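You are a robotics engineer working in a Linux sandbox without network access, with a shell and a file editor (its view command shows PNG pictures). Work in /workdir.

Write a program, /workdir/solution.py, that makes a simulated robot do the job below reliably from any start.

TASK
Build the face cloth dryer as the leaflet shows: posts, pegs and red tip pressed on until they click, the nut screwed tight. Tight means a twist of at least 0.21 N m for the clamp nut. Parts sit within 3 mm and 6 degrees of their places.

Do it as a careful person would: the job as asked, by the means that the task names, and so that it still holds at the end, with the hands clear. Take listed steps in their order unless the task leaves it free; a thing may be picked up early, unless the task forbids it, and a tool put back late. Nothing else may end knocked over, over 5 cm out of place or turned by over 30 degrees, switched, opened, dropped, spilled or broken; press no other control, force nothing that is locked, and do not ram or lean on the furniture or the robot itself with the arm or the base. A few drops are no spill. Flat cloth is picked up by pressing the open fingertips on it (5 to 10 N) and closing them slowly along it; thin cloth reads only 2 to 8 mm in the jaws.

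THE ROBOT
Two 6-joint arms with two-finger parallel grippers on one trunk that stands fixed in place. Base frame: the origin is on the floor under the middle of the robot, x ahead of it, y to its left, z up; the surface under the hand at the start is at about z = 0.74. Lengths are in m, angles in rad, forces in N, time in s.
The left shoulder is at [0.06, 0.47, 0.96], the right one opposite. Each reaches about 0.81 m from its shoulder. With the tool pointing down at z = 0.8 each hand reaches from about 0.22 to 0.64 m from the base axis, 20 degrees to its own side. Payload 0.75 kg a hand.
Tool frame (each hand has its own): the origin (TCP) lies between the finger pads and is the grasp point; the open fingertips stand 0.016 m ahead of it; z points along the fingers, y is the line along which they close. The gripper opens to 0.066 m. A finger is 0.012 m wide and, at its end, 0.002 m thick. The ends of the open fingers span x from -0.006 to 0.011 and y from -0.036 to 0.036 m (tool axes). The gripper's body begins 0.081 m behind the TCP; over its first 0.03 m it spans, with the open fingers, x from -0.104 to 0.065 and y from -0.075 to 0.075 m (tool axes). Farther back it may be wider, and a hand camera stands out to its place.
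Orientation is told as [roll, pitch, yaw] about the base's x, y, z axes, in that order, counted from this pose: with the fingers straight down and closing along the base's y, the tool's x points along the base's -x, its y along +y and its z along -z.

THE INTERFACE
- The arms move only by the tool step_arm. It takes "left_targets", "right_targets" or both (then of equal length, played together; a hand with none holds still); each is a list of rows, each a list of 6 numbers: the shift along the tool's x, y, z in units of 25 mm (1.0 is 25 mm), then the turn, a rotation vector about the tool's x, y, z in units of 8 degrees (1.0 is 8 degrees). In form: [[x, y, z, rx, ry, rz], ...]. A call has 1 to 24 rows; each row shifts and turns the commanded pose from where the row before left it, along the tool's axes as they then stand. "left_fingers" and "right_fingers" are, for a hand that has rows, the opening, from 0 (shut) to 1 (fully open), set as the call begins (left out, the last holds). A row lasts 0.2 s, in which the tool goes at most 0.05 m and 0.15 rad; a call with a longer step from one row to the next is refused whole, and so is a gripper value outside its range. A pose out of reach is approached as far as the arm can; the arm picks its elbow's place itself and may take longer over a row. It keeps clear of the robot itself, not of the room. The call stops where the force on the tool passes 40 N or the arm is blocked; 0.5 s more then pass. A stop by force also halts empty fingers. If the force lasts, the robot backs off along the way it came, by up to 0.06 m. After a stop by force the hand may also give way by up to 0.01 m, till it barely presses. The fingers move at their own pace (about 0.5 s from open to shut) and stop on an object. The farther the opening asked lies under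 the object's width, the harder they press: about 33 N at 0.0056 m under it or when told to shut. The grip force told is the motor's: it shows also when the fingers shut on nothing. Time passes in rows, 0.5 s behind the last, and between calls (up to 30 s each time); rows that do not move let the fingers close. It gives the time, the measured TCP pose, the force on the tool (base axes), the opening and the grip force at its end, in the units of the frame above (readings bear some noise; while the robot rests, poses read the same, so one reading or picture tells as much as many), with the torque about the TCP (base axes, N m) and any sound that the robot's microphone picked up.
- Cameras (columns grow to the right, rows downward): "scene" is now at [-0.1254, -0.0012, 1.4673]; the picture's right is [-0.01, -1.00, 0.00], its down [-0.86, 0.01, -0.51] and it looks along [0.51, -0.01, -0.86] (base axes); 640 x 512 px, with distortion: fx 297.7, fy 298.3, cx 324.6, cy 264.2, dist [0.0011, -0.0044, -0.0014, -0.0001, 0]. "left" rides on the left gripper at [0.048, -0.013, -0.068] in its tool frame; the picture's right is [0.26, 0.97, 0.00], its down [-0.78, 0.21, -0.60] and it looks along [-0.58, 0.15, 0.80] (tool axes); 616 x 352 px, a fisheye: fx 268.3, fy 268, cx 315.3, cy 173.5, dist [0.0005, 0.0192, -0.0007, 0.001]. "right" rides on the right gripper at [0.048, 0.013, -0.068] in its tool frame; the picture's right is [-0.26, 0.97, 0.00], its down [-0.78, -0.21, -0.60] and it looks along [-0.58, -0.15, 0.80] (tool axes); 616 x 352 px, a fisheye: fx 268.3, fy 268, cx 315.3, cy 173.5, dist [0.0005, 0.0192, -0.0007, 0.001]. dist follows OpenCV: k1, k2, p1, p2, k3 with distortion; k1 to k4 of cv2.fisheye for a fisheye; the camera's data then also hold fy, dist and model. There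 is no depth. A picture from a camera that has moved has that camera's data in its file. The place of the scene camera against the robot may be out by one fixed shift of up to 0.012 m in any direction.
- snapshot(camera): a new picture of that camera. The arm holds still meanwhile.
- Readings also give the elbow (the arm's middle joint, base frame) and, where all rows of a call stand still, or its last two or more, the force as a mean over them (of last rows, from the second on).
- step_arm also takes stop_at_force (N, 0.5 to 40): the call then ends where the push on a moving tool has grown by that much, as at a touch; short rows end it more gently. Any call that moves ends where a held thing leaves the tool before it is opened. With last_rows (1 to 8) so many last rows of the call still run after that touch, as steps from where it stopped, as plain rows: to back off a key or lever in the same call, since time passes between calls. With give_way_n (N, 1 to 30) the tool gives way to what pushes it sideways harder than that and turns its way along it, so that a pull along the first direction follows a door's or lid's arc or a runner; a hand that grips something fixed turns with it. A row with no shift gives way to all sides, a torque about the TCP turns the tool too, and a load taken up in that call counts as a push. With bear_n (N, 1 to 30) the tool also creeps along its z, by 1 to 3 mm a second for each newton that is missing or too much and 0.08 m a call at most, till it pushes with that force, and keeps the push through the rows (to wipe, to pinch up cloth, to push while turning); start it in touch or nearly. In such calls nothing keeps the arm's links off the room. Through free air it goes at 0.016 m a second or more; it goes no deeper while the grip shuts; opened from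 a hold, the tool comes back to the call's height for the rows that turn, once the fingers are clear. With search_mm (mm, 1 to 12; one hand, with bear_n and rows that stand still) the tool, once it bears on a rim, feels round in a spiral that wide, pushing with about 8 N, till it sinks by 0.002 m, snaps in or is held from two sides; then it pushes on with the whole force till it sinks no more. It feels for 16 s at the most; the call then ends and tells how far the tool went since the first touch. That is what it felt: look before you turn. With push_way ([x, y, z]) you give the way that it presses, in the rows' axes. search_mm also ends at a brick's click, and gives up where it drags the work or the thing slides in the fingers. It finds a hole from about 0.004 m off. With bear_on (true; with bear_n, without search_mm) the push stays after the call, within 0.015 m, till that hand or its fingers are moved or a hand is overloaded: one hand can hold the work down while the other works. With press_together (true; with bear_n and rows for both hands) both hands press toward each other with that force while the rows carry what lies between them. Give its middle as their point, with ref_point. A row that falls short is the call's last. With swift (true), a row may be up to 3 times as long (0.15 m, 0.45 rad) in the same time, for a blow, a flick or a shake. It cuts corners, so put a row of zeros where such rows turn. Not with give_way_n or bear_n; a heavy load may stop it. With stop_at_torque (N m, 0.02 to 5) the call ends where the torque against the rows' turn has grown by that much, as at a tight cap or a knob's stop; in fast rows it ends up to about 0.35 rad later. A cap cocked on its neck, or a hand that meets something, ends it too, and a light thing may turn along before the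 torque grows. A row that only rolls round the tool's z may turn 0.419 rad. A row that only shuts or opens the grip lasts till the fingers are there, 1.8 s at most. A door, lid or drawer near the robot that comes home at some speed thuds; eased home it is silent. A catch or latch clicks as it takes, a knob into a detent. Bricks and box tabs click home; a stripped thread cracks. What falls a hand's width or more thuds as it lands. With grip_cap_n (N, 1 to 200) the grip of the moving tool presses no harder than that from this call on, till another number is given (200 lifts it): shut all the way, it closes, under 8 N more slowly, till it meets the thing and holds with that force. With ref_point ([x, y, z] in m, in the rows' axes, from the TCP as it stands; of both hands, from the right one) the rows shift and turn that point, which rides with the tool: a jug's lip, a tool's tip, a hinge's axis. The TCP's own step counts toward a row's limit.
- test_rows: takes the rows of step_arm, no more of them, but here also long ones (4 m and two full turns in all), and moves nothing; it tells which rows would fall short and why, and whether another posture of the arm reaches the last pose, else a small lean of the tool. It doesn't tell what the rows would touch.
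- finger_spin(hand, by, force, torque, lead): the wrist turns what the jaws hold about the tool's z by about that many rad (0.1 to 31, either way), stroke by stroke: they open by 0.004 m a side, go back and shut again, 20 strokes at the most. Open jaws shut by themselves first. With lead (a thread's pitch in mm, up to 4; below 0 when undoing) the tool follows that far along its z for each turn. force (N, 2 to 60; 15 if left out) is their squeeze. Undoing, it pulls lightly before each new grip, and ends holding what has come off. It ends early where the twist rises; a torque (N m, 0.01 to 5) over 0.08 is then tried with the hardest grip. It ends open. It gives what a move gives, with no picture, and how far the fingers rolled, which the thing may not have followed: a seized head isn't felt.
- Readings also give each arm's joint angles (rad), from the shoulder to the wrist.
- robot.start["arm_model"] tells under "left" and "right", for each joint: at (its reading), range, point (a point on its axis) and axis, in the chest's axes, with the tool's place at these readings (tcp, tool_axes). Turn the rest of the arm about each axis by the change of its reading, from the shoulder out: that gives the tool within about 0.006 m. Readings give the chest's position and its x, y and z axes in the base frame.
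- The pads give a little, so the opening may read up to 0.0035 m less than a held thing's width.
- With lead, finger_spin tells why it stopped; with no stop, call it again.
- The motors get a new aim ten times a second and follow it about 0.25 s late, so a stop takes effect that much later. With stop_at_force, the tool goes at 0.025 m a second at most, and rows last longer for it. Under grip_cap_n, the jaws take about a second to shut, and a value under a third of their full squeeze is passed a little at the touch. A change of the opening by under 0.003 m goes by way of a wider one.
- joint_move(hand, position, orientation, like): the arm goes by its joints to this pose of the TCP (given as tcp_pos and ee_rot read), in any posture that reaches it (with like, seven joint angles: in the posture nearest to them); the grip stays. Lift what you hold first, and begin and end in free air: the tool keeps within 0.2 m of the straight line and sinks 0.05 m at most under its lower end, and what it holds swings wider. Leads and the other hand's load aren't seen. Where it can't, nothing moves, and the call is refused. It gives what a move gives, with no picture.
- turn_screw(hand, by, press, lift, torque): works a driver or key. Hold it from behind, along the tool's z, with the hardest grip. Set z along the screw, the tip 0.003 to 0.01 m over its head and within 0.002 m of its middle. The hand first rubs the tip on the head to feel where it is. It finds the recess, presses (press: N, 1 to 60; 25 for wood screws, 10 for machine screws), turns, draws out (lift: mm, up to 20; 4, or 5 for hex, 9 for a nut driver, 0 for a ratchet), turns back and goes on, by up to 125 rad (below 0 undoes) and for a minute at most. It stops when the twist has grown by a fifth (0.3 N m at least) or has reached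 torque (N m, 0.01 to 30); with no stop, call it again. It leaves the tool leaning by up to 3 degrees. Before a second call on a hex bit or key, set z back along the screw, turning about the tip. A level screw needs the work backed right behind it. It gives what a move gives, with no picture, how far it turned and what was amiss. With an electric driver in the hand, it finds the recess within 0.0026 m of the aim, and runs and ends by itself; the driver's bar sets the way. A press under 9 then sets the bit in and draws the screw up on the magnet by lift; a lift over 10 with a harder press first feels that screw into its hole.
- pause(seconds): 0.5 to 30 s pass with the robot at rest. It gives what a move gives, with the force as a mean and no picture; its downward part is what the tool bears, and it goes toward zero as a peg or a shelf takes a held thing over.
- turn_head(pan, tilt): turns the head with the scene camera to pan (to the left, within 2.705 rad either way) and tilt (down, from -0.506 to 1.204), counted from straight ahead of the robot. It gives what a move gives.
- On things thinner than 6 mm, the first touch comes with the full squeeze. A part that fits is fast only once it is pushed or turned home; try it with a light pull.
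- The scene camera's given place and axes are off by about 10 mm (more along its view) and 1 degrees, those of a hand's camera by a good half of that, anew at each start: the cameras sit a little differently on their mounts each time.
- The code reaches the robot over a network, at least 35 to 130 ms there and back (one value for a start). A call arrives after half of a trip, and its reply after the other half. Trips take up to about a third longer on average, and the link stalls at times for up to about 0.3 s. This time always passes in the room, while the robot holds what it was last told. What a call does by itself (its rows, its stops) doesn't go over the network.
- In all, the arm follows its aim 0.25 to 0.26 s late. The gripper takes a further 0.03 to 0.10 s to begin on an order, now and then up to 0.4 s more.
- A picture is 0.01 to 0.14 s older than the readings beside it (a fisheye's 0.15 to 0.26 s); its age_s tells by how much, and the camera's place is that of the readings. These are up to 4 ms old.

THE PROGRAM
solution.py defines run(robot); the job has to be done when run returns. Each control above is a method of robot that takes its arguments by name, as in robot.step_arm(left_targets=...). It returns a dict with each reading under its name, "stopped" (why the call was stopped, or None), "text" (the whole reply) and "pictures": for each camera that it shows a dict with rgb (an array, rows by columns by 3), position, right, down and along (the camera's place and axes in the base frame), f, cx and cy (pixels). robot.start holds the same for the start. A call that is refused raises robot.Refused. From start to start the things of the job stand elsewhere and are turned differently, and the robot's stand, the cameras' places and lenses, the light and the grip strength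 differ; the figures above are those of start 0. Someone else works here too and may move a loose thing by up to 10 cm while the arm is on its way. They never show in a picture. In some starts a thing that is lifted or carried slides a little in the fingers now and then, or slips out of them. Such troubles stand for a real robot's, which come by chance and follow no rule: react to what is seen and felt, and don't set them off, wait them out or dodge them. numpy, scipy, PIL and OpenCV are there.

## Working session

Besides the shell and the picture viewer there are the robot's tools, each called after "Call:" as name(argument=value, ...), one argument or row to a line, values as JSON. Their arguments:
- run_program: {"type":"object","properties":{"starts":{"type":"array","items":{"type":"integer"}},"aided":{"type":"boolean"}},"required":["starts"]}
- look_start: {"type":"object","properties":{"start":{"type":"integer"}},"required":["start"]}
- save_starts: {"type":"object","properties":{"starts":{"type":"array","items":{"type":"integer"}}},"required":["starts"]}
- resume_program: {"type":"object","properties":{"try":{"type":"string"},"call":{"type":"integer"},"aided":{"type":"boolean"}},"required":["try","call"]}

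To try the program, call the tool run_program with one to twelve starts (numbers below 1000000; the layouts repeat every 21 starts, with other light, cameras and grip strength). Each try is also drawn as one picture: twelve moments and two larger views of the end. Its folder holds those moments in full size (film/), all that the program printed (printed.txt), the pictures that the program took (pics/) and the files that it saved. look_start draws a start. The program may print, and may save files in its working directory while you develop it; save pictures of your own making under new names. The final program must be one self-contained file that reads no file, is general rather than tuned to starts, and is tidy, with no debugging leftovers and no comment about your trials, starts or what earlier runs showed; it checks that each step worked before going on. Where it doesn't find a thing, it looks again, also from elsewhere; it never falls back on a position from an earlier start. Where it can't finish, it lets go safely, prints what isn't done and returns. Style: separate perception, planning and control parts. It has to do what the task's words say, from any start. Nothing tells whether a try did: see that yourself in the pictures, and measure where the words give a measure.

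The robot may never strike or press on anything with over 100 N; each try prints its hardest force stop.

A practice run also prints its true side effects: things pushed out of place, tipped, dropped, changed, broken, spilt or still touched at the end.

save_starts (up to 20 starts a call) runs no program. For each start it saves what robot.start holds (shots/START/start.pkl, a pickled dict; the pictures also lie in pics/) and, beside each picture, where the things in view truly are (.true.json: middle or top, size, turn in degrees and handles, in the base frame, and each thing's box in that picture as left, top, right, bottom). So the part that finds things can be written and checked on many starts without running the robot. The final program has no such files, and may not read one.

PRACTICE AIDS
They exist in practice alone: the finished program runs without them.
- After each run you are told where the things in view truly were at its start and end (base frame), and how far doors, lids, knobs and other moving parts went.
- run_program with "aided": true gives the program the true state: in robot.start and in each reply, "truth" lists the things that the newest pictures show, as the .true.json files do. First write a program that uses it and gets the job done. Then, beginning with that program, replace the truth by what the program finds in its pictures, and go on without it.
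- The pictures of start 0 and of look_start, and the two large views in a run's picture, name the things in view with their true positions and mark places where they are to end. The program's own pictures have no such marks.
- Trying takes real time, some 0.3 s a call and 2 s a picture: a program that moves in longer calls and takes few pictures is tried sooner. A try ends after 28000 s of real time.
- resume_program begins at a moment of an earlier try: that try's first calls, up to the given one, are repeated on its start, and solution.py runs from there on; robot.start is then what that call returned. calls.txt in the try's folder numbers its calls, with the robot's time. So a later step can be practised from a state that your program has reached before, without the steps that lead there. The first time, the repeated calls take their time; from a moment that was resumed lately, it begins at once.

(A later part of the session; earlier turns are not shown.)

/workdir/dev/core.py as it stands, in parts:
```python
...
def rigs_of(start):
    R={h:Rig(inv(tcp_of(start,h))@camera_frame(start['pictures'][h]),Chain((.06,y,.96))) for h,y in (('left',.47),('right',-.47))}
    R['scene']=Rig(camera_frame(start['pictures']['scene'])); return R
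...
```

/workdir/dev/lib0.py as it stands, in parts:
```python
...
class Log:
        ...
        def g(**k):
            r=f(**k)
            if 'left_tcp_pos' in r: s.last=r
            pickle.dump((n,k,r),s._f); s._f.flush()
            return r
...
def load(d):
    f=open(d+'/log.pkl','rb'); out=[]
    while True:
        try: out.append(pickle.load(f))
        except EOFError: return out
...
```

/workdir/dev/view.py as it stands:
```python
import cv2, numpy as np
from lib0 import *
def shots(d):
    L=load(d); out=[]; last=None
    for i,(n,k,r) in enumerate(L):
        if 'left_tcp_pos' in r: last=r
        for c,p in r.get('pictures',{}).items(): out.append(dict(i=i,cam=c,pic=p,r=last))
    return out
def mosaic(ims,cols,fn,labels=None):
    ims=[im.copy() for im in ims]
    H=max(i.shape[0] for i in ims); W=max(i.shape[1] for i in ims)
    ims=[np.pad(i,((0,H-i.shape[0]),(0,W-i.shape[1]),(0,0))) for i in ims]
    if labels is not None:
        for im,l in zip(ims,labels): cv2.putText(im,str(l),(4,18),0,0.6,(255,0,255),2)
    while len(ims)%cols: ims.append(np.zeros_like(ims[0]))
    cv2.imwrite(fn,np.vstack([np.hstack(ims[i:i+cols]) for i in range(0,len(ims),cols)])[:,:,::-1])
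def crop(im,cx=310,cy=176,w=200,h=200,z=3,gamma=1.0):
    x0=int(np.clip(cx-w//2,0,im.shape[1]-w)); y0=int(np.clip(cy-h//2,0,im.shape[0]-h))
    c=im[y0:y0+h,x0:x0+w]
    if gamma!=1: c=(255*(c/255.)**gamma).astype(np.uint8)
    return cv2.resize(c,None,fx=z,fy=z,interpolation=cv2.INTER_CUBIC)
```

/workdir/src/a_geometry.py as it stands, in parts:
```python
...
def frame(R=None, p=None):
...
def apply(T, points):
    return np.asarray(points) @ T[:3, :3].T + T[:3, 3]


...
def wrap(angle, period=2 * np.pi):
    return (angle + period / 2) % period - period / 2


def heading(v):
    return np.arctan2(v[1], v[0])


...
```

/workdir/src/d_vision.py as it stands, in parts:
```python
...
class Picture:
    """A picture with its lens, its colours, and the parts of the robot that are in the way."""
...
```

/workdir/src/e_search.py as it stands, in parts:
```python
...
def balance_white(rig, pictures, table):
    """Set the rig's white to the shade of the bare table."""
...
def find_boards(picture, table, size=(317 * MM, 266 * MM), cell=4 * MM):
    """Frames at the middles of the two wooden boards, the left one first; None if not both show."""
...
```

```bash
cd /workdir && cat src/d_vision.py
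```

```text
# ======================================================================
# Perception: cameras, pictures and the fitting of shapes to their edges
# ======================================================================

class Rig:
    """Where a camera truly is. A hand's rig also knows the errors of its arm's readings.

    Its errors: six joint offsets, a shift of the base, and a twist of the camera on its mount.
    """

    HAND_SIGMA = np.r_[np.array([.5, .5, .5, 1., 1.5, 6.]) * DEG, [1 * MM] * 3, [6 * MM] * 3, [1 * DEG] * 3]
    HEAD_SIGMA = np.r_[[1e-7] * 9, [10 * MM] * 3, [1 * DEG] * 3]

    def __init__(self, mount, chain=None):
        self.chain, self.nominal_mount = chain, mount
        self.errors = np.zeros(15)
        self.sigma = self.HAND_SIGMA if chain else self.HEAD_SIGMA
        self.white = np.full(3, 150.0)

    @property
    def mount(self):
        return nudge(self.nominal_mount, self.errors[9:])

    def tool(self, joints_read):
        if not self.chain:
            return np.eye(4)
        return shift(*self.errors[6:9]) @ self.chain.tool(joints_read + self.errors[:6])

    def sensitivity(self, joints_read):
        """How the tool and the camera move with the errors: twists about the base's origin."""
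        tool, camera = np.zeros((6, 15)), np.zeros((6, 15))
        T = self.tool(joints_read)
        if self.chain:
            tool[:, :6] = about_origin(T[:3, 3]) @ self.chain.jacobian(joints_read + self.errors[:6])
            tool[:3, 6:9] = np.eye(3)
        camera[:, 9:] = about_origin((T @ self.mount)[:3, 3]) @ np.kron(np.eye(2), T[:3, :3])
        return tool, tool + camera


def about_origin(point):
    """The matrix that restates a twist about this point as a twist about the origin."""
    M = np.eye(6)
    M[:3, 3:] = np.cross(np.eye(3), point)
    return M


def camera_frame(data):
    u, _, v = np.linalg.svd(np.c_[data["right"], data["down"], data["along"]])
    return frame(u @ v, data["position"])


def ramp(x, zero, one):
    return np.clip((x - zero) / (one - zero), 0, 1)


class Picture:
    """A picture with its lens, its colours, and the parts of the robot that are in the way."""

    def __init__(self, data, rig, joints_read=None, opening=0.0, other_hands=()):
        self.rgb, self.rig, self.joints_read, self.opening = data["rgb"], rig, joints_read, opening
        self.focal = np.array([data["f"], data.get("fy", data["f"])])
        self.middle = np.array([data["cx"], data["cy"]])
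        self.warp, self.fisheye = np.array(data["dist"]), data["model"] == "fisheye"
        self.size = np.array(self.rgb.shape[1::-1])
        self.other_hands = list(other_hands)
        self.jitter = np.zeros(6)
        self.luma_chroma = cv2.cvtColor(self.rgb.astype(np.float32), cv2.COLOR_RGB2YCrCb)
        self.refresh()

    def refresh(self):
        """Redo what depends on the rig: the colour maps and the mask of the hand's own fingers."""
        self._colours = {}
        self.in_lens = np.ones(self.rgb.shape[:2], bool)
        if self.fisheye:
            lit = np.argwhere(cv2.blur(self.rgb.max(2), (3, 3)) > 30)[::7, ::-1]
            v, u = np.indices(self.in_lens.shape)
            reach = min(np.linalg.norm(lit - self.middle, axis=1).max(initial=0), 1.15 * self.focal[0]) - 6
            self.in_lens = np.hypot(u - self.middle[0], v - self.middle[1]) < reach
        self.in_lens[:3], self.in_lens[-3:], self.in_lens[:, :3], self.in_lens[:, -3:] = (False,) * 4
        self.clear = self.in_lens & ~self._fingers() if self.rig.chain else self.in_lens

    def _fingers(self):
        mask = np.zeros(self.rgb.shape[:2], np.uint8)
        for side in finger_frames(self.opening):
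            for outline in FINGER_SKINS:
                seen = apply(inv(self.rig.mount) @ side, outline)
                pixels = self.pixels(seen[seen[:, 2] > 2 * MM])
                if len(pixels) > 2:
                    cv2.fillConvexPoly(mask, cv2.convexHull(pixels.round().astype(np.int32)), 1)
        return cv2.dilate(mask, np.ones((7, 7), np.uint8)) > 0

    @property
    def tool(self):
        return nudge(self.rig.tool(self.joints_read), self.jitter)

    @property
    def pose(self):
        return self.tool @ self.rig.mount

    def pixels(self, points):
        """Where points given in the camera's frame show."""
        k = self.warp
        if self.fisheye:
            r = np.maximum(np.hypot(points[:, 0], points[:, 1]), 1e-9)
            angle = np.minimum(np.arctan2(r, points[:, 2]), 1.6)
            a2 = angle * angle
            flat = points[:, :2] * (angle * (1 + a2 * (k[0] + a2 * (k[1] + a2 * (k[2] + a2 * k[3])))) / r)[:, None]
        else:
            x = np.clip(points[:, :2] / np.maximum(points[:, 2:], 1e-6), -2, 2)
            r2, xy = (x * x).sum(1, keepdims=True), x[:, :1] * x[:, 1:]
            flat = x * (1 + r2 * (k[0] + r2 * (k[1] + r2 * k[4]))) + 2 * xy * k[2:4] + (r2 + 2 * x * x) * k[3:1:-1]
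        return flat * self.focal + self.middle

    def project(self, points):
        return self.pixels(apply(inv(self.pose), points))

    def lookup(self, image, pixels):
        at = np.clip(pixels.round().astype(int), 0, self.size - 1)
        return image[at[..., 1], at[..., 0]]

    def colour(self, name):
        """How surely each pixel has this colour, from 0 to 1, against the table's own shade."""
        if name not in self._colours:
            level = (cv2.GaussianBlur(self.rgb.astype(np.float32), (0, 0), 0.6) + 4) / self.rig.white.astype(np.float32)
            red, blue = np.log(level[..., 0] / level[..., 1]), np.log(level[..., 2] / level[..., 1])
            light, plain = level.mean(2), ramp(np.hypot(red, blue), 0.4, 0.25)
            self._colours[name] = {
                "teal": lambda: ramp(red, -0.15, -0.5) * ramp(blue, -0.7, -0.4) * ramp(level[..., 1], 0.08, 0.16),
                "yellow": lambda: ramp(blue + 1.5 * red, -0.15, -0.55) * ramp(red, -0.1, 0.05) * ramp(light, 0.1, 0.2),
                "red": lambda: ramp(red + 0.7 * np.minimum(blue, 0), 0.25, 0.6) * ramp(level[..., 0], 0.15, 0.3),
                "wood": lambda: ramp(red, 0.12, 0.28) * ramp(blue, -0.12, -0.3) * ramp(light, 0.08, 0.16),
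                "white": lambda: plain * ramp(light + 2 * np.clip(red, -0.1, 0.12), 1.05, 1.3),
                "dark": lambda: plain * ramp(light, 0.68, 0.52),
                "table": lambda: ramp(np.hypot(red, blue), 0.16, 0.08) * ramp(light, 0.5, 0.65) * ramp(light, 1.4, 1.2),
            }[name]().astype(np.float32)
        return self._colours[name]

    def profiles(self, image, pixels, normals, steps):
        """The image along each normal, at these steps from its pixel."""
        total = 0
        for aside in (-0.8, 0.0, 0.8):
            at = (pixels + aside * normals[:, ::-1] * [1, -1])[:, None] + normals[:, None] * steps[None, :, None]
            at = at.astype(np.float32)
            total = total + cv2.remap(image, at[..., 0], at[..., 1], cv2.INTER_LINEAR, borderMode=cv2.BORDER_REPLICATE)
        return total / 3

    def find_edges(self, pixels, normals, reach):
        """The distance along each normal to a clear edge near by, and its weight."""
        steps = np.arange(-reach - 1.5, reach + 1.51, 0.5)
        profile = self.profiles(self.luma_chroma, pixels, normals, steps)
        slope, steps = (profile[:, 3:] - profile[:, :-3]) / 1.5, (steps[3:] + steps[:-3]) / 2
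        gain = 150 / self.rig.white.mean()
        strength = 10 * np.sqrt(gain * (slope ** 2 @ [1, 4, 4]) / (profile[:, 1:-2, 0] + 10))
        inner = strength[:, 1:-1]
        peak = (inner >= strength[:, :-2]) & (inner > strength[:, 2:])
        score = np.where(peak, np.sqrt(inner) * np.exp(-0.5 * (steps[1:-1] / (0.7 * reach)) ** 2), 0)
        row, best = np.arange(len(pixels)), score.argmax(1) + 1
        a, b, c = (strength[row, best + i] for i in (-1, 0, 1))
        found = steps[best] + 0.5 * np.clip(0.5 * (a - c) / np.minimum(a - 2 * b + c, -1e-6), -1, 1)
        return found, np.where(score.max(1) > 0, ramp(b, 1.5, 6.5), 0)

    def find_border(self, pixels, normals, reach, inside, outside, known):
        """The distance along each outward normal to where one map gives way to another, and its weight."""
        steps = np.arange(-reach - 3.0, reach + 3.1)
        valid = self.lookup(known, pixels[:, None] + normals[:, None] * steps[None, :, None])
        within, beyond = (self.profiles(image, pixels, normals, steps) * valid for image in (inside, outside))
        within = (within[:, :-6] + within[:, 1:-5] + within[:, 2:-4]) / 3
        beyond = (beyond[:, 4:-2] + beyond[:, 5:-1] + beyond[:, 6:]) / 3
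        steps, match = steps[3:-3], within * beyond
        row, best = np.arange(len(pixels)), (match * (1 - 0.5 * np.abs(steps) / reach)).argmax(1)
        return steps[best], ramp(match[row, best], 0.15, 0.6)


class Body:
    """A thing with a shape, a colour and a pose in the base frame."""

    def __init__(self, name, shape, colour=None, pose=None):
        self.name, self.shape, self.colour, self.pose = name, shape, colour, pose

    @property
    def middle(self):
        return apply(self.pose, self.shape.middle)


class Edges:
    """The samples of a shape's edges that one picture can show."""

    def __init__(self, picture, shape, pose, blockers=(), outline_only=False, known=None):
        camera = picture.pose
        eye, to_camera = apply(inv(pose), camera[:3, 3]), inv(camera) @ pose
        points, outward, seen, outline = shape.edges_from(eye)
        keep = np.flatnonzero(seen & outline if outline_only else seen)
        local = apply(to_camera, points[keep])
        pixels, depth = picture.pixels(local), np.linalg.norm(local, axis=1)
        along = picture.pixels(local + 1e-4 * shape.tangent[keep] @ to_camera[:3, :3].T) - pixels
        out = picture.pixels(local + 1e-4 * outward[keep] @ to_camera[:3, :3].T) - pixels
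        normals = unit(along[:, ::-1] * [1, -1])
        normals *= np.sign((normals * out).sum(1, keepdims=True) + 1e-12)
        good = np.linalg.norm(along, axis=1) > 0.25e-4 * picture.focal[0] / depth
        self.facing = int(good.sum())
        good &= picture.lookup(picture.clear if known is None else known, pixels)
        if good.any():
            good[good] = ~shape.hides(points[keep[good]], eye)
        world = apply(pose, points[keep])
        for other in blockers:
            if good.any():
                back = inv(other.pose)
                good[good] = ~other.shape.hides(apply(back, world[good]), apply(back, camera[:3, 3]), 0.3 * MM)
        self.index, self.outline = keep[good], outline[keep[good]]
        self.points, self.pixels, self.normals = world[good], pixels[good], normals[good]
        moved = [picture.pixels(local[good] + 1e-5 * axis) for axis in camera[:3, :3]]
        self.gradient = np.stack([((m - self.pixels) * self.normals).sum(1) for m in moved], 1) / 1e-5

    def __len__(self):
        return len(self.points)

    def response(self, pivot):
        """How far each sample moves along its normal, in pixels, for a twist about the pivot."""
        return np.c_[self.gradient, np.cross(self.points - pivot, self.gradient)]


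def in_the_way(picture, body, others):
    """Those of the other bodies that may hide some of this one."""
    eye = picture.pose[:3, 3]
    sight = body.middle - eye
    found = []
    for other in list(others) + picture.other_hands:
        if other is not body and other.pose is not None:
            share = np.clip((other.middle - eye) @ sight / (sight @ sight), 0, 1)
            if np.linalg.norm(other.middle - eye - share * sight) < other.shape.radius + share * body.shape.radius:
                found.append(other)
    return found


def spread(millimetres, degrees, axes=np.eye(3)):
    """The covariance of a twist, from its spreads along and about these axes."""
    both = np.kron(np.eye(2), axes)
    sigma = np.r_[np.broadcast_to(millimetres, 3) * MM, np.broadcast_to(degrees, 3) * DEG]
    return both @ np.diag(sigma ** 2) @ both.T


class Fit:
    """A joint least-squares fit of bodies, and if asked of the rigs, to the edges in some pictures.

    Each body comes with the covariance of its pose, about its middle. Each picture may be off its
    rig's prediction by a small jitter, but for the anchor, in whose frame the result is then exact.
    """

    JITTER = np.array([0.3 * MM] * 3 + [0.1 * DEG] * 3)
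    SAMPLES_WORTH = 60

    def __init__(self, pictures, doubts, others=(), rigs=(), anchor=None, steady=False):
        self.pictures, self.bodies, self.others, self.rigs = list(pictures), list(doubts), list(others), list(rigs)
        self.first_poses = [self._centred(body) for body in self.bodies]
        blocks = [np.linalg.inv(doubts[body]) for body in self.bodies]
        self.loose = [] if steady else [p for p in self.pictures if p is not anchor]
        blocks += [np.diag(self.JITTER ** -2)] * len(self.loose)
        blocks += [np.diag(rig.sigma ** -2) for rig in self.rigs]
        ends = np.cumsum([len(block) for block in blocks])
        self.columns = {id(thing): np.arange(end - len(block), end)
                        for thing, block, end in zip(self.bodies + self.loose + self.rigs, blocks, ends)}
        self.prior = block_diag(*blocks)
        self.information = self.prior

    @staticmethod
    def _centred(body):
        return frame(body.pose[:3, :3], body.middle)

    def _measure(self, picture, shape, pose, colour, reach, blockers, known=None):
        edges = Edges(picture, shape, pose, blockers, outline_only=colour is not None, known=known)
        if len(edges) < 6:
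            return None
        if colour is None:
            found, weight = picture.find_edges(edges.pixels, edges.normals, reach)
        else:
            inside = picture.colour(colour)
            outside = picture.colour("table") if colour == "wood" else 1 - inside
            found, weight = picture.find_border(edges.pixels, edges.normals, reach, inside, outside,
                                                picture.clear if known is None else known)
        return edges, found, weight * min(1.0, self.SAMPLES_WORTH / len(edges))

    def _terms(self, reach, by_colour):
        """Per picture and body: the unknowns concerned, their effects, the offsets found, their weights."""
        for picture in self.pictures:
            rig_moves = picture.rig.sensitivity(picture.joints_read) if picture.rig in self.rigs else None
            for body in self.bodies:
                if by_colour and body.colour is None:
                    continue
                blockers = in_the_way(picture, body, self.bodies + self.others)
                seen = self._measure(picture, body.shape, body.pose, body.colour if by_colour else None, reach, blockers)
                if seen:
                    edges, found, weight = seen
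                    columns, effects = [self.columns[id(body)]], [edges.response(body.middle)]
                    if picture in self.loose:
                        columns.append(self.columns[id(picture)])
                        effects.append(-edges.response(picture.tool[:3, 3]))
                    if rig_moves:
                        columns.append(self.columns[id(picture.rig)])
                        effects.append(-edges.response(np.zeros(3)) @ rig_moves[1])
                    yield np.concatenate(columns), np.hstack(effects), found, weight
            if rig_moves and picture.rig.chain:
                yield from self._finger_terms(picture, rig_moves, reach, by_colour)

    def _finger_terms(self, picture, rig_moves, reach, by_colour):
        for side in finger_frames(picture.opening):
            seen = self._measure(picture, FINGER, picture.tool @ side, "dark" if by_colour else None,
                                 reach, (), picture.in_lens)
            if seen:
                edges, found, weight = seen
                effects = edges.response(np.zeros(3)) @ (rig_moves[0] - rig_moves[1])
                yield self.columns[id(picture.rig)], effects, found, weight / len(self.pictures)

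    def _step(self, reach, by_colour):
        terms = list(self._terms(reach, by_colour))
        drift = [offset(self._centred(body), first) for body, first in zip(self.bodies, self.first_poses)]
        drift = np.concatenate(drift + [p.jitter for p in self.loose] + [rig.errors for rig in self.rigs])
        step = np.zeros(len(drift))
        for scale in reach * np.array([0.7, 0.4, 0.3, 0.3]):
            self.information, pull = self.prior.copy(), -self.prior @ drift
            for columns, effects, found, weight in terms:
                misfit = (found - effects @ step[columns]) / scale
                weighted = effects.T * (weight / (1 + misfit ** 2) ** 2 / max(0.35 * reach, 0.4) ** 2)
                self.information[np.ix_(columns, columns)] += weighted @ effects
                pull[columns] += weighted @ found
            step = np.linalg.solve(self.information, pull)
        for body in self.bodies:
            body.pose = nudge(self._centred(body), step[self.columns[id(body)]]) @ shift(*-body.shape.middle)
        for picture in self.loose:
            picture.jitter = picture.jitter + step[self.columns[id(picture)]]
        for rig in self.rigs:
            rig.errors = rig.errors + step[self.columns[id(rig)]]

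    def run(self, by_colour=(), by_edges=(3, 2, 1.5, 1.2)):
        """Steps with these reaches in pixels: first to the borders of colours, then to all edges."""
        for reach in by_colour:
            self._step(reach, True)
        for reach in by_edges:
            self._step(reach, False)
        return self

    def covariance(self, body):
        columns = self.columns[id(body)]
        return np.linalg.inv(self.information)[np.ix_(columns, columns)]


def support(pictures, body, others=()):
    """The share of a body's visible edges that the pictures confirm, and how many were visible."""
    confirmed = visible = 0
    for picture in pictures:
        edges = Edges(picture, body.shape, body.pose, in_the_way(picture, body, others))
        if len(edges):
            found, weight = picture.find_edges(edges.pixels, edges.normals, 1.5)
            weight = weight * (np.abs(found) < 0.8)
            if body.colour not in (None, "white", "wood"):
                within = picture.lookup(picture.colour(body.colour), edges.pixels - 2 * edges.normals)
                weight = weight * np.where(edges.outline, ramp(within, 0.1, 0.4), 1)
            confirmed, visible = confirmed + weight.sum(), visible + len(edges)
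    return confirmed / max(visible, 1), visible
```

```bash
cd /workdir && cat dev/core.py dev/t15.py dev/arm0.py solution.py; ls start0/pics shots/0 shots/0/* | head -40
```

```text
"""dev: executes the src modules in one namespace"""
import glob,sys,os,pickle,time
sys.path.insert(0,'/workdir/dev')
from view import shots,mosaic,crop
from lib0 import load,Log,extra
for _f in sorted(glob.glob('/workdir/src/[a-z]_*.py')): exec(compile(open(_f).read(),_f,'exec'))
np.set_printoptions(precision=3,suppress=True,linewidth=200)
def tcp_of(r,h):
    a=r[h+'_ee_rot']; return frame(rz(a[2])@ry(a[1])@rx(a[0])@np.diag([-1.,1,-1]),r[h+'_tcp_pos'])
def q_of(r,h,ch):
    s=-1 if h=='left' else 1
    return ch.nearest(tcp_of(r,h),np.array(r[h+'_joint angles'])[[0,1,3,4,5,6]]*[s,1,1,s,1,s])
def rigs_of(start):
    R={h:Rig(inv(tcp_of(start,h))@camera_frame(start['pictures'][h]),Chain((.06,y,.96))) for h,y in (('left',.47),('right',-.47))}
    R['scene']=Rig(camera_frame(start['pictures']['scene'])); return R
def pic_of(s,R):
    h=s['cam']
    return Picture(s['pic'],R[h]) if h=='scene' else Picture(s['pic'],R[h],q_of(s['r'],h,R[h].chain),s['r'][h+'_opening'])
def draw(pic,bodies,z=1,box=None,gamma=.8,fingers=False,others=()):
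    a=[Edges(pic,b.shape,b.pose,in_the_way(pic,b,list(bodies)+list(others))).pixels for b in bodies if b.pose is not None]
    if fingers: a+=[Edges(pic,FINGER,pic.tool@f,known=pic.in_lens).pixels for f in finger_frames(pic.opening)]
    a=np.vstack(a+[np.zeros((0,2))])
    if box=='auto' and len(a): box=(*np.maximum(a.min(0).astype(int)-10,0),*(a.max(0).astype(int)+11))
    if box is None or box=='auto': box=(0,0,*pic.size)
    x0,y0,x1,y1=box; im=(255*(pic.rgb[y0:y1,x0:x1]/255.)**gamma).astype(np.uint8)
    if z>20: z=z/max(im.shape)
    im=cv2.resize(im,None,fx=z,fy=z,interpolation=cv2.INTER_CUBIC)
    for u in a: cv2.circle(im,tuple((((u-[x0,y0]+.5)*z-.5)*16).astype(int).tolist()),8 if z<1.6 else 14,(255,0,255),-1,cv2.LINE_AA,4)
    return im
def darkmask(P):
    m=np.mean([cv2.morphologyEx((cv2.blur(p.rgb.max(2),(3,3))<0.42*np.percentile(p.rgb.max(2),75)).astype(np.uint8),cv2.MORPH_OPEN,np.ones((11,11),np.uint8)) for p in P],0)>.6
    m=cv2.dilate(m.astype(np.uint8),np.ones((9,9),np.uint8))==0
    for p in P: p.clear=p.in_lens&m
def table_white(P):
    f=np.vstack([cv2.blur(p.rgb,(3,3))[p.clear][::5] for p in P]).astype(float)+4; c=np.log(f[:,[0,2]]/f[:,1:2])
    k=(np.abs(c-[-.05,-.12])<[.3,.2]).all(1)&(f[:,1]>70); return np.median(f[k],0)
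def defaults(f):
    import inspect; return {k:float(v.default) for k,v in inspect.signature(f).parameters.items()}
def dims(build,par,groups,free=None,iters=(3,2,1.5,1.2,1.2),psig=2.):
    """groups: list of dict(T=pose, obs=[(pic, A, B)], cov); the shape's pose in a picture is A@T@B"""
    par=dict(par); free=free or list(par); p0=dict(par); nf=len(free)
    for g in groups: g.setdefault('T0',g['T'])
    for rng in iters:
        sh=build(**par); alt=[]
        for k in free:
            for e in (0.02,-0.02,0.005,-0.005):
                s2=build(**{**par,k:par[k]+e})
                if len(s2.centre)==len(sh.centre): break
            alt.append((s2,e))
        Js=[];offs=[];ws=[]; N=nf+6*len(groups)
        for v,g in enumerate(groups):
            for pic,A,B,known,bl in g['obs']:
                T=A@g['T']@B; E=Edges(pic,sh,T,bl,known=known)
                if len(E)<5: continue
                off,w=pic.find_edges(E.pixels,E.normals,rng); J=np.zeros((len(E),N))
                J[:,nf+6*v:nf+6*v+6]=E.response((A@g['T'])[:3,3])@np.kron(np.eye(2),A[:3,:3]); eye=apply(inv(T),pic.pose[:3,3])
                for j,(s2,e) in enumerate(alt):
                    c=((apply(T,s2.edges_from(eye)[0][E.index])-E.points)*E.gradient).sum(1)/e; J[:,j]=np.where(np.abs(c)>30,0,c)
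                Js.append(J);offs.append(off);ws.append(w)
        J=np.vstack(Js);off=np.concatenate(offs);w=np.concatenate(ws); x=np.zeros(N)
        P=block_diag(np.eye(nf)/psig**2,*[np.linalg.inv(g['cov']) for g in groups]); d=np.r_[[par[k]-p0[k] for k in free],np.concatenate([offset(g['T'],g['T0']) for g in groups])]
        for it in range(6):
            r=off-J@x; ww=w/(1+(r/(rng*.35))**2); H=J.T@(J*ww[:,None])+P; x=np.linalg.solve(H,J.T@(ww*off)-P@d)
        for j,k in enumerate(free): par[k]+=x[j]
        for v,g in enumerate(groups): g['T']=nudge(g['T'],x[nf+6*v:nf+6*v+6])
    sd=np.sqrt(np.diag(np.linalg.inv(H)))*0.4
    print(build.__name__,', '.join('%s=%.2f'%(k,par[k])+('(%.1f)'%sd[j] if sd[j]>.15 else '') for j,k in enumerate(free)),'| mad %.2f'%np.median(np.abs(r[w>.5])))
    return par
def rigs0(start):
    R=rigs_of(start)
    for h,(e,w) in pickle.load(open('/workdir/dev/rig0.pkl','rb')).items(): R[h].errors=e; R[h].white=w
    return R
from core import *
S=shots('../runs/009_start0'); R=rigs_of(S[0]['r'])
PL=[pic_of(s,R) for s in S[3:17:2]]; S8=shots('../runs/008_start0'); PR=[pic_of(s,R) for s in S8[24::6]]; PS=pic_of(S8[3],R)
t=time.time()
for h,P in (('left',PL),('right',PR),('scene',[PS])): balance_white(R[h],P,.74); print(R[h].white)
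a,b=find_boards(PS,.74); print(a[:3,3],b[:3,3],heading(a[:3,0]),heading(b[:3,0]),time.time()-t)
rack=Body('rack',rack_shape(),'wood'); board=Body('board',board_shape(),'wood')
board.pose=a@shift(-board.shape.middle[0],-board.shape.middle[1]); rack.pose=b@shift(-rack.shape.middle[0],-rack.shape.middle[1])
for h,P in (('left',PL),('right',PR)):
    Fit(P,{},rigs=[R[h]],steady=True).run((40,25,15,8),(4,3,2)); e=R[h].errors; print(h,e[9:12]/MM,e[12:]/DEG)
    for p in P: p.refresh()
B=[rack,board]; ALL=PL+PR
Fit(ALL,{b:spread([12,12,.5],[.1,.1,2]) for b in B},rigs=[R['left'],R['right']]).run((50,35,20,12,8,5),(4,3,2,1.5,1.2)); print(time.time()-t)
for h in ('left','right'): e=R[h].errors; print(h,e[:6]/DEG,e[6:12]/MM,e[12:]/DEG)
F=Finder(ALL,B,.74,np.random.default_rng(0))
for n,f,c,k,up in (('foot',foot_shape,'dark',1,1),('dish',dish_shape,'teal',1,1),('hub',hub_shape,'white',1,0),('cover',cover_shape,'white',1,0),('coupler',coupler_shape,'teal',1,0),('nut',nut_shape,'dark',1,0),('tip',tip_shape,'red',1,0),('arm',arm_shape,'teal',6,0),('peg',peg_shape,'yellow',6,0)):
    sh=f(); t=time.time(); got=F.find([Body(n,sh,c) for i in range(k)],(.25,-.7),(.8,.55),upright=up,least=.3)
    print(n,'%.1fs'%(time.time()-t),len(sh.probes[0]),len(sh.rests))
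    for b in got: print('   ',b.middle*1000,'up',b.pose[2,:3],'yaw %.0f'%(heading(b.pose[:3,0])/DEG),'%.2f'%support(best_pictures(ALL,b,4),b,F.known)[0])
pickle.dump([(b.name,b.pose) for b in F.known],open('found0.pkl','wb'))
pickle.dump({h:(R[h].errors,R[h].white) for h in ('left','right')},open('rig0b.pkl','wb'))
mosaic([draw(p,F.known[2:],fingers=True,others=B) for p in (PL[0],PL[2],PL[5],PR[0],PR[2],PR[4])],3,'../v/a.png')
from kin0 import *
LO=np.array([-3.05,-1.81,0.05,-3.05,-1.83,-3.05]); HI=np.array([3.05,1.22,3.10,3.05,2.19,3.05])
def ik_all(h,p,R):
    s=SG[h]; S=np.array([0.06,-s*0.47,0.96]); W=p-R[:,2]*0.2; d=W-S
    az=np.arctan2(d[1],d[0]); L1=np.hypot(.06,.3); D=np.linalg.norm(d)
    c=(D*D-L1*L1-.09)/(2*L1*.3)
    if abs(c)>0.9995: return []
    e=np.arccos(c); a0=np.arctan2(.06,.3)
    q1=np.arctan2(np.hypot(d[0],d[1]),d[2])-np.arctan2(.3*np.sin(e),L1+.3*np.cos(e))-a0; q2=e+a0
    M=(rz(az)@ry(q1+q2)).T@R
    out=[]
    for sg in (1,-1):
        b=sg*np.arccos(np.clip(M[2,2],-1,1)); a=np.arctan2(sg*M[1,2],sg*M[0,2]); g=np.arctan2(sg*M[2,1],-sg*M[2,0])
        q=np.array([s*az,q1,q2,s*a,b,s*g])
        if (q>LO).all() and (q<HI).all(): out.append(q)
    return out
def tool(yaw,pitch,roll=0): return rz(yaw)@ry(-pitch)@R0@rz(roll)
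class Arm:
    def __init__(s,robot,h):
        s.r=robot; s.h=h; s.p,s.R=pose(robot.last,h); s.q=joints(robot.last,h)
    def play(s,poses,**k):
        rows=[]
        for p,R in poses:
            rows+=rows_to(s.p,s.R,p,R,n=1); s.p,s.R=p,R; s.q=ik(s.h,p,R,s.q)
        for i in range(0,len(rows),24):
            r=s.r.step_arm(**{s.h+'_targets':rows[i:i+24]},**k)
            if extra(r) or r['stopped']: print(s.h,extra(r),r['stopped'])
        return r
    def jmove(s,q,**k):
        n=1
        while True:
            P=[chain(s.h,s.q+(q-s.q)*i/n)[:2] for i in range(n+1)]
            if all(np.linalg.norm(a[0]-b[0])<0.045 and Rot.from_matrix(a[1].T@b[1]).magnitude()<0.14 for a,b in zip(P,P[1:])): break
            n+=1
        return s.play(P[1:],**k)
    def line(s,p,R=None,step=0.04,**k):
        R=s.R if R is None else R; p=np.array(p,float)
        rv=Rot.from_matrix(s.R.T@R).as_rotvec()
        n=max(1,int(np.ceil(max(np.linalg.norm(p-s.p)/step,np.linalg.norm(rv)/0.13))))
        return s.play([(s.p+(p-s.p)*i/n,s.R@Rot.from_rotvec(rv*i/n).as_matrix()) for i in range(1,n+1)],**k)
    def sol(s,p,R):
        qs=[q for q in ik_all(s.h,np.array(p,float),R) if q[4]>0.15]
        return qs[0] if qs else None
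    def goto(s,p,R,zsafe=0.97):
        p=np.array(p,float); q=s.sol(p,R)
        if q is None: return False
        def up(q):
            q=q.copy()
            while chain(s.h,q)[0][2]<zsafe: q[1]-=0.03; q[4]+=0.03 if q[4]<2.1 else 0
            return q
        s.jmove(up(s.q)); s.jmove(up(q)); s.jmove(q); return True
    def snap(s):
        s.r.pause(seconds=0.5); return s.r.snapshot(camera=s.h)
CAM={'left':(np.array([0.048,-0.013,-0.068]),np.array([-0.58,0.15,0.80])),'right':(np.array([0.048,0.013,-0.068]),np.array([-0.58,-0.15,0.80]))}
import sys; sys.path.insert(0,'/workdir/dev')
from arm0 import *
def run(robot):
    robot=Log(robot); Lh=Arm(robot,'left'); Rh=Arm(robot,'right')
    def park(a): a.goto([0.3,-SG[a.h]*0.47,1.08],tool(0,0))
    rng=np.random.default_rng(0)
    park(Lh); park(Rh)
    a=Rh
    a.goto([0.42,-0.15,1.0],tool(0.7,0.0)); robot.pause(seconds=1.1)
    for i in range(5): a.play([(a.p,a.R)]*2)
    for i in range(14): a.line(a.p+[0,0,-.001])
    for i in range(8): a.line(a.p+[.0003,-.0003,0])
    for i in range(4): a.line(a.p+[0,0,-.004],step=.0005)
    for i in range(4): a.line(a.p+[0,0,-.004])
    for i in range(4): a.play([(a.p+[0,0,.008],a.R),(a.p,a.R)])
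    for i in range(3): a.line(a.p+[0,0,-.004],stop_at_force=20)
    robot.pause(seconds=1.1)
    park(a); a=Lh
    box=np.array([[x,y,z] for x in (-.104,.07) for y in (-.075,.075) for z in (-.15,-.05)]+[[0,y,.016] for y in (-.036,.036)])
    n=0
    while n<14:
        far=n>=7
        R=tool(rng.uniform(-1.6,-.3) if far else rng.uniform(-1.2,.8),rng.uniform(-.3,1.2),rng.uniform(-3.1,3.1)); tgt=np.array([.5,-.3,.75] if far else [.5,.22,.75])
        c,al=CAM['left']; p=tgt-R@al*rng.uniform(.26,.36)-R@c
        B=box@R.T+p
        if a.sol(p,R) is None or B[:,2].min()<(.85 if far else .95) or B[:,0].max()>.64 or p[0]<.28 or (R@al)[2]>-.45: continue
        q=a.sol(p,R)
        if abs(q[5])>2.9 or q[2]<.3: continue
        a.goto(p,R,zsafe=1.0); a.snap(); n+=1
    park(a)
    P=np.array([.48,-.04,1.08]); c,al=CAM['left']
    for k,(ry_,ly) in enumerate(((0.8,-0.75),(0.8,-1.3))):
        R=tool(ly,1.0,0); tgt=P-tool(ry_,1.05)[:,2]*.05
        p=tgt-R@al*.25-R@c
        q=[q for q in ik_all('left',p,R) if abs(q[3])<2][0]; Lh.jmove(q)
        q=[q for q in ik_all('right',P,tool(ry_,1.05)) if abs(q[3])<2][0]; print(Lh.q,q)
        for r in np.linspace(-2.8,2.8,10)*(1-2*k):
            q[5]=r; Rh.jmove(q); Lh.snap()
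        Rh.snap()
    park(Lh); park(Rh)
shots/0/start.pkl

shots/0:
pics
start.pkl

shots/0/pics:
000_left.json
000_left.png
000_left.true.json
000_right.json
000_right.png
000_right.true.json
000_scene.json
000_scene.png
000_scene.true.json

start0/pics:
000_left.json
000_left.png
000_right.json
000_right.png
000_scene.json
000_scene.png
```

View /workdir/start0/pics/000_scene.png

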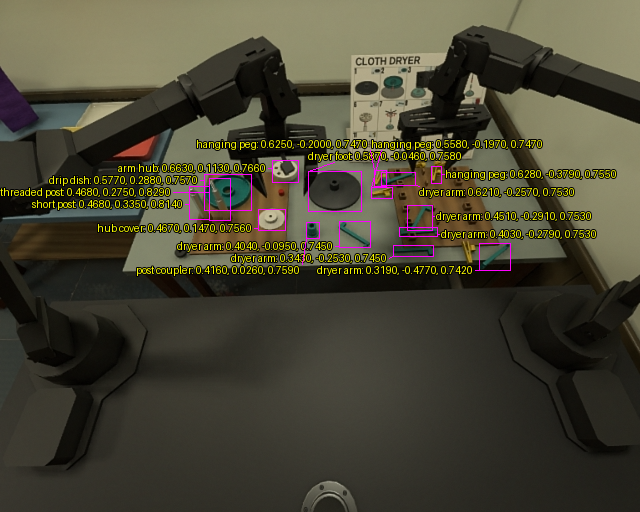

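```bash
cd /workdir && cat dev/view.py dev/lib0.py; python3 -c "
import json
d=json.load(open('shots/3/pics/000_scene.true.json'))
print(type(d)); 
for t in (d if isinstance(d,list) else d.get('things',d))[:3]: print(t)
"; ls v runs/005_start0 runs/003_start0/pics | head -60
```

```text
import cv2, numpy as np
from lib0 import *
def shots(d):
    L=load(d); out=[]; last=None
    for i,(n,k,r) in enumerate(L):
        if 'left_tcp_pos' in r: last=r
        for c,p in r.get('pictures',{}).items(): out.append(dict(i=i,cam=c,pic=p,r=last))
    return out
def mosaic(ims,cols,fn,labels=None):
    ims=[im.copy() for im in ims]
    H=max(i.shape[0] for i in ims); W=max(i.shape[1] for i in ims)
    ims=[np.pad(i,((0,H-i.shape[0]),(0,W-i.shape[1]),(0,0))) for i in ims]
    if labels is not None:
        for im,l in zip(ims,labels): cv2.putText(im,str(l),(4,18),0,0.6,(255,0,255),2)
    while len(ims)%cols: ims.append(np.zeros_like(ims[0]))
    cv2.imwrite(fn,np.vstack([np.hstack(ims[i:i+cols]) for i in range(0,len(ims),cols)])[:,:,::-1])
def crop(im,cx=310,cy=176,w=200,h=200,z=3,gamma=1.0):
    x0=int(np.clip(cx-w//2,0,im.shape[1]-w)); y0=int(np.clip(cy-h//2,0,im.shape[0]-h))
    c=im[y0:y0+h,x0:x0+w]
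    if gamma!=1: c=(255*(c/255.)**gamma).astype(np.uint8)
    return cv2.resize(c,None,fx=z,fy=z,interpolation=cv2.INTER_CUBIC)
import numpy as np, os, sys, time, json, pickle
from scipy.spatial.transform import Rotation as Rot
np.set_printoptions(precision=4,suppress=True,linewidth=200)
R0=np.diag([-1.,1,-1])
def pose(r,h):
    return np.array(r[h+'_tcp_pos']), Rot.from_euler('xyz',r[h+'_ee_rot']).as_matrix()@R0
def rpy(a): return Rot.from_euler('xyz',a).as_matrix()@R0
def rows_to(p,R,p1,R1,n=None,step=0.04,ang=0.13):
    rv=Rot.from_matrix(R.T@R1).as_rotvec()
    if n is None: n=max(1,int(np.ceil(max(np.linalg.norm(p1-p)/step,np.linalg.norm(rv)/ang))))
    rows=[];Rc=R
    for i in range(n):
        d=Rc.T@(p1-p)/n
        rows.append([float(x) for x in list(d/0.025)+list(np.degrees(rv/n)/8)])
        Rc=Rc@Rot.from_rotvec(rv/n).as_matrix()
    return rows
class Log:
    def __init__(s,robot):
        s._r=robot; s.start=robot.start; s.Refused=robot.Refused; s.last=robot.start
        s._f=open('log.pkl','wb'); pickle.dump(('start',{},robot.start),s._f); s._f.flush()
    def __getattr__(s,n):
        f=getattr(s._r,n)
        def g(**k):
            r=f(**k)
            if 'left_tcp_pos' in r: s.last=r
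            pickle.dump((n,k,r),s._f); s._f.flush()
            return r
        return g
def load(d):
    f=open(d+'/log.pkl','rb'); out=[]
    while True:
        try: out.append(pickle.load(f))
        except EOFError: return out
def extra(r):
    return [l for l in r['text'].split('\n') if not l.startswith(('left_','right_','chest','head','time','left joints','right joints'))]
<class 'dict'>
{'name': 'dryer foot', 'centre': [0.512, -0.068, 0.758], 'size': [0.17, 0.17, 0.036], 'yaw': -89.0, 'tilt': 0, 'foot_top_z': [0.74, 0.776], 'box': [310, 246, 365, 290]}
{'name': 'drip dish', 'centre': [0.542, 0.365, 0.757], 'size': [0.14, 0.14, 0.018], 'yaw': 140.0, 'tilt': 0, 'foot_top_z': [0.748, 0.766], 'box': [171, 241, 220, 278]}
{'name': 'arm hub', 'centre': [0.64, 0.087, 0.763], 'size': [0.084, 0.084, 0.036], 'yaw': -152.0, 'tilt': 8, 'foot_top_z': [0.739, 0.788], 'box': [279, 227, 299, 246]}
runs/003_start0/pics:
000_left.json
000_left.png
000_right.json
000_right.png
000_scene.json
000_scene.png
003_right.json
003_right.png
006_right.json
006_right.png
008_right.json
008_right.png
010_right.json
010_right.png
012_right.json
012_right.png
015_right.json
015_right.png
017_right.json
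017_right.png
019_right.json
019_right.png
021_right.json
021_right.png
024_scene.json
024_scene.png

runs/005_start0:
calls.txt
film
film.png
log.pkl
pics
printed.txt
solution.py

v:
a.png
b.png
c.png
r0.png
scenes0.png
scenes12.png
scenes16.png
scenes4.png
scenes8.png
```

```bash
cd /workdir && python3 - <<'E'
import cv2,numpy as np
ims=[]
for s in range(1,13):
    im=cv2.imread(f'shots/{s}/pics/000_scene.png')[100:310,110:580]
    im=(255*(im/255.)**.75).astype(np.uint8)
    im=cv2.resize(im,None,fx=1.13,fy=1.13,interpolation=cv2.INTER_CUBIC)
    cv2.putText(im,str(s),(5,20),0,.7,(0,255,255),2); ims.append(im)
cv2.imwrite('v/a.png',np.vstack([np.hstack(ims[i:i+3]) for i in range(0,12,3)]))
E
```

```text
(no output)
```

View /workdir/v/a.png

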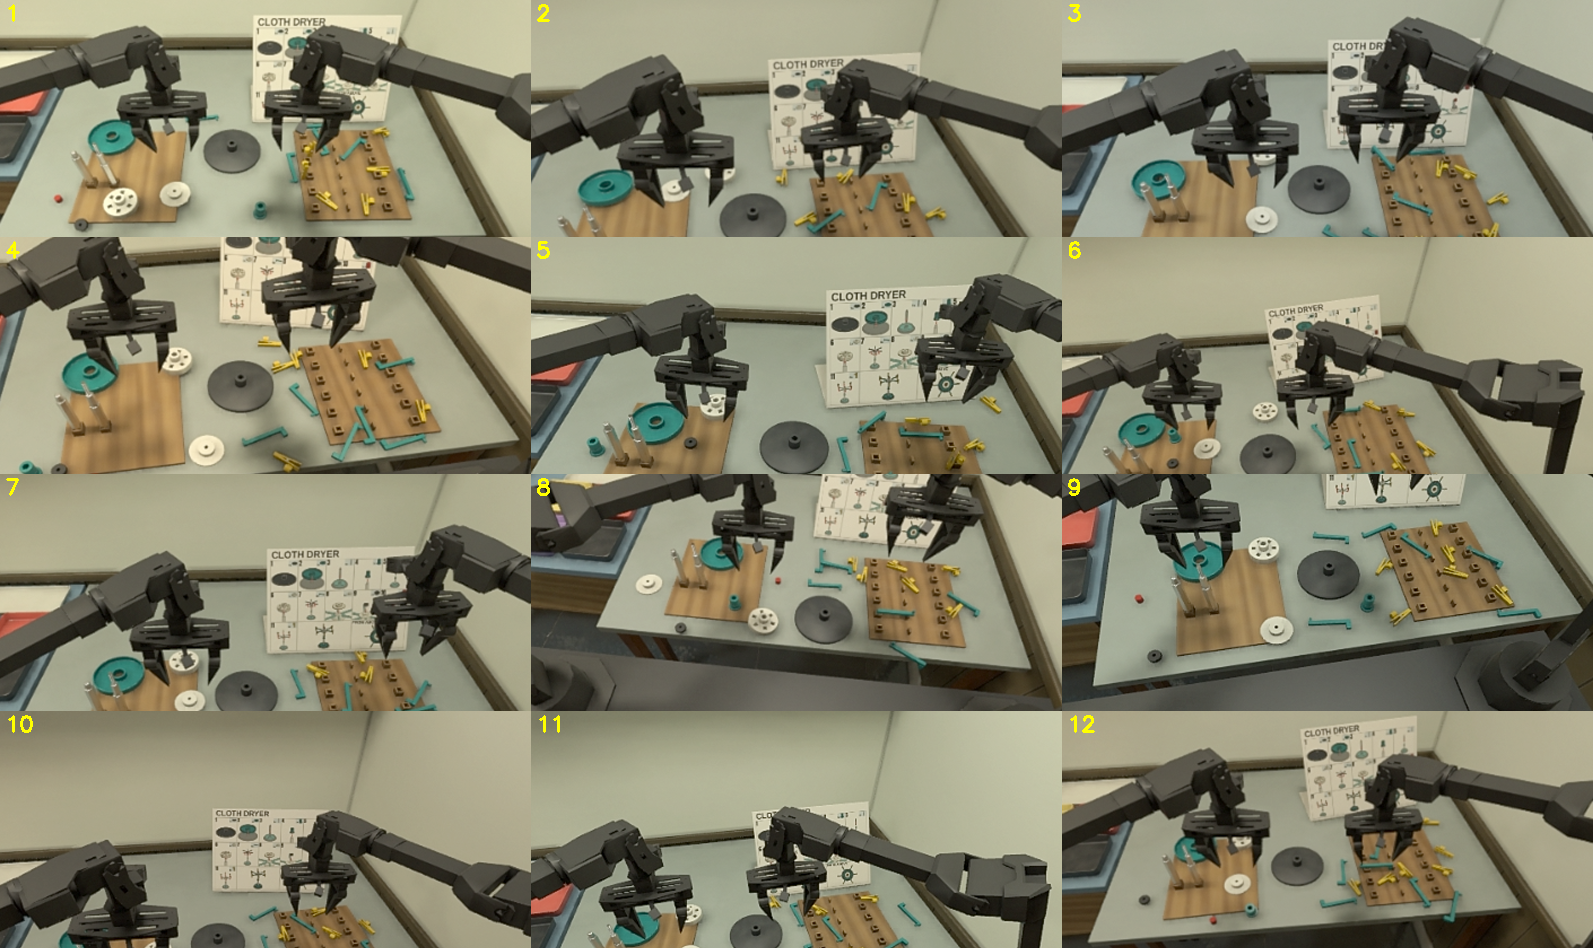

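```bash
cd /workdir/dev && cat > t17.py <<'E'
from core import *
import json
ims=[]
for s in range(20):
    T={}
    for c in ('scene','left','right'):
        d=json.load(open(f'../shots/{s}/pics/000_{c}.true.json'))
        for t in (d if isinstance(d,list) else d['things']): T[(t['name'],tuple(t['centre']))]=t
    T=list(T.values()); g=lambda n:[t for t in T if t['name']==n]
    a,b=np.array(g('short post')[0]['centre']),np.array(g('threaded post')[0]['centre'])
    y1=heading(a-b)/DEG-90; y2=wrap(g('short post')[0]['yaw']-90,60)
    B=frame(rz(y2*DEG),[a[0],a[1],.748])
    # rack relative to board from start 0
    st=pickle.load(open(f'../shots/{s}/start.pkl','rb')); R=rigs_of(st); P=Picture(st['pictures']['scene'],R['scene']); balance_white(R['scene'],[P],.74)
    bb=find_boards(P,.74)
    rel=None if bb is None else (inv(bb[0])@bb[1])
    f=np.array(g('dryer foot')[0]['centre'])
    site=lambda y:apply(B,[-.113-.055+.085,y,0])
    dl=np.linalg.norm(site(-.231-.09)[:2]-[.06,.47]); dr=np.linalg.norm(site(-.231-.335+.09)[:2]-[.06,-.47])
    print(s,a[:2],'%.1f %.1f'%(y1,y2),None if rel is None else (rel[:2,3],round(heading(rel[:3,0])/DEG,1)),'foot',apply(inv(B),f)[:2],'dl %.3f dr %.3f'%(dl,dr),sorted(set(t['name'] for t in T)-{'dryer foot','drip dish','arm hub','short post','threaded post','dryer arm','hanging peg','hub cover','post coupler'}))
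E
python3 t17.py
```

```text
0 [0.468 0.335] 0.0 0.0 (array([ 0.02 , -0.624]), np.float64(0.0)) foot [ 0.119 -0.381] dl 0.560 dr 0.462 []
1 [0.418 0.385] 0.0 0.0 (array([ 0.012, -0.608]), np.float64(0.0)) foot [ 0.126 -0.376] dl 0.490 dr 0.468 []
2 [0.418 0.385] 0.0 0.0 (array([ 0.013, -0.606]), np.float64(1.5)) foot [ 0.075 -0.4  ] dl 0.490 dr 0.468 []
3 [0.418 0.335] 0.0 0.0 (array([ 0.027, -0.6  ]), np.float64(3.0)) foot [ 0.094 -0.403] dl 0.533 dr 0.429 []
4 [0.418 0.285] 0.0 0.0 (array([-0.011, -0.602]), np.float64(-1.5)) foot [ 0.092 -0.388] dl 0.576 dr 0.392 []
5 [0.439 0.388] -1.0 -1.0 (array([ 0.008, -0.605]), np.float64(3.0)) foot [ 0.089 -0.399] dl 0.496 dr 0.479 []
6 [0.427 0.42 ] 0.0 -1.0 (array([-0.  , -0.63]), np.float64(1.5)) foot [ 0.034 -0.402] dl 0.463 dr 0.499 []
7 [0.482 0.332] 1.9 1.0 (array([-0.017, -0.603]), np.float64(-1.5)) foot [ 0.066 -0.369] dl 0.575 dr 0.475 []
8 [0.484 0.328] 0.0 0.0 (array([-0.011, -0.597]), np.float64(1.5)) foot [-0.077 -0.43 ] dl 0.575 dr 0.469 []
9 [0.417 0.171] 0.0 0.0 (array([ 0.009, -0.586]), np.float64(1.5)) foot [ 0.075 -0.369] dl 0.678 dr 0.320 []
10 [0.493 0.349] 1.0 1.0 (array([ 0.016, -0.648]), np.float64(0.0)) foot [ 0.108 -0.406] dl 0.568 dr 0.495 []
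11 [0.509 0.378] -10.6 -10.0 (array([ 0.093, -0.624]), np.float64(10.5)) foot [ 0.11 -0.43] dl 0.502 dr 0.486 []
12 [0.526 0.323] 1.9 2.0 (array([-0.016, -0.6  ]), np.float64(-0.0)) foot [ 0.046 -0.365] dl 0.614 dr 0.509 []
13 [0.439 0.416] 9.6 9.0 (array([-0.146, -0.637]), np.float64(-10.5)) foot [-0.013 -0.439] dl 0.518 dr 0.548 []
14 [0.45  0.381] -1.9 -2.0 (array([ 0.004, -0.6  ]), np.float64(3.0)) foot [ 0.086 -0.417] dl 0.503 dr 0.477 []
15 [0.468 0.335] 0.0 0.0 (array([ 0.008, -0.608]), np.float64(0.0)) foot [ 0.117 -0.362] dl 0.560 dr 0.462 []
16 [0.468 0.335] 0.0 0.0 (array([ 0.007, -0.592]), np.float64(-1.5)) foot [ 0.089 -0.356] dl 0.560 dr 0.462 []
17 [0.418 0.385] 0.0 0.0 (array([ 0.   , -0.588]), np.float64(0.0)) foot [ 0.055 -0.403] dl 0.490 dr 0.468 []
18 [0.418 0.285] 0.0 0.0 (array([ 0.008, -0.6  ]), np.float64(0.0)) foot [-0.056 -0.386] dl 0.576 dr 0.392 []
19 [0.518 0.385] 0.0 0.0 (array([-0.025, -0.6  ]), np.float64(-3.0)) foot [ 0.075 -0.4  ] dl 0.553 dr 0.533 []
```

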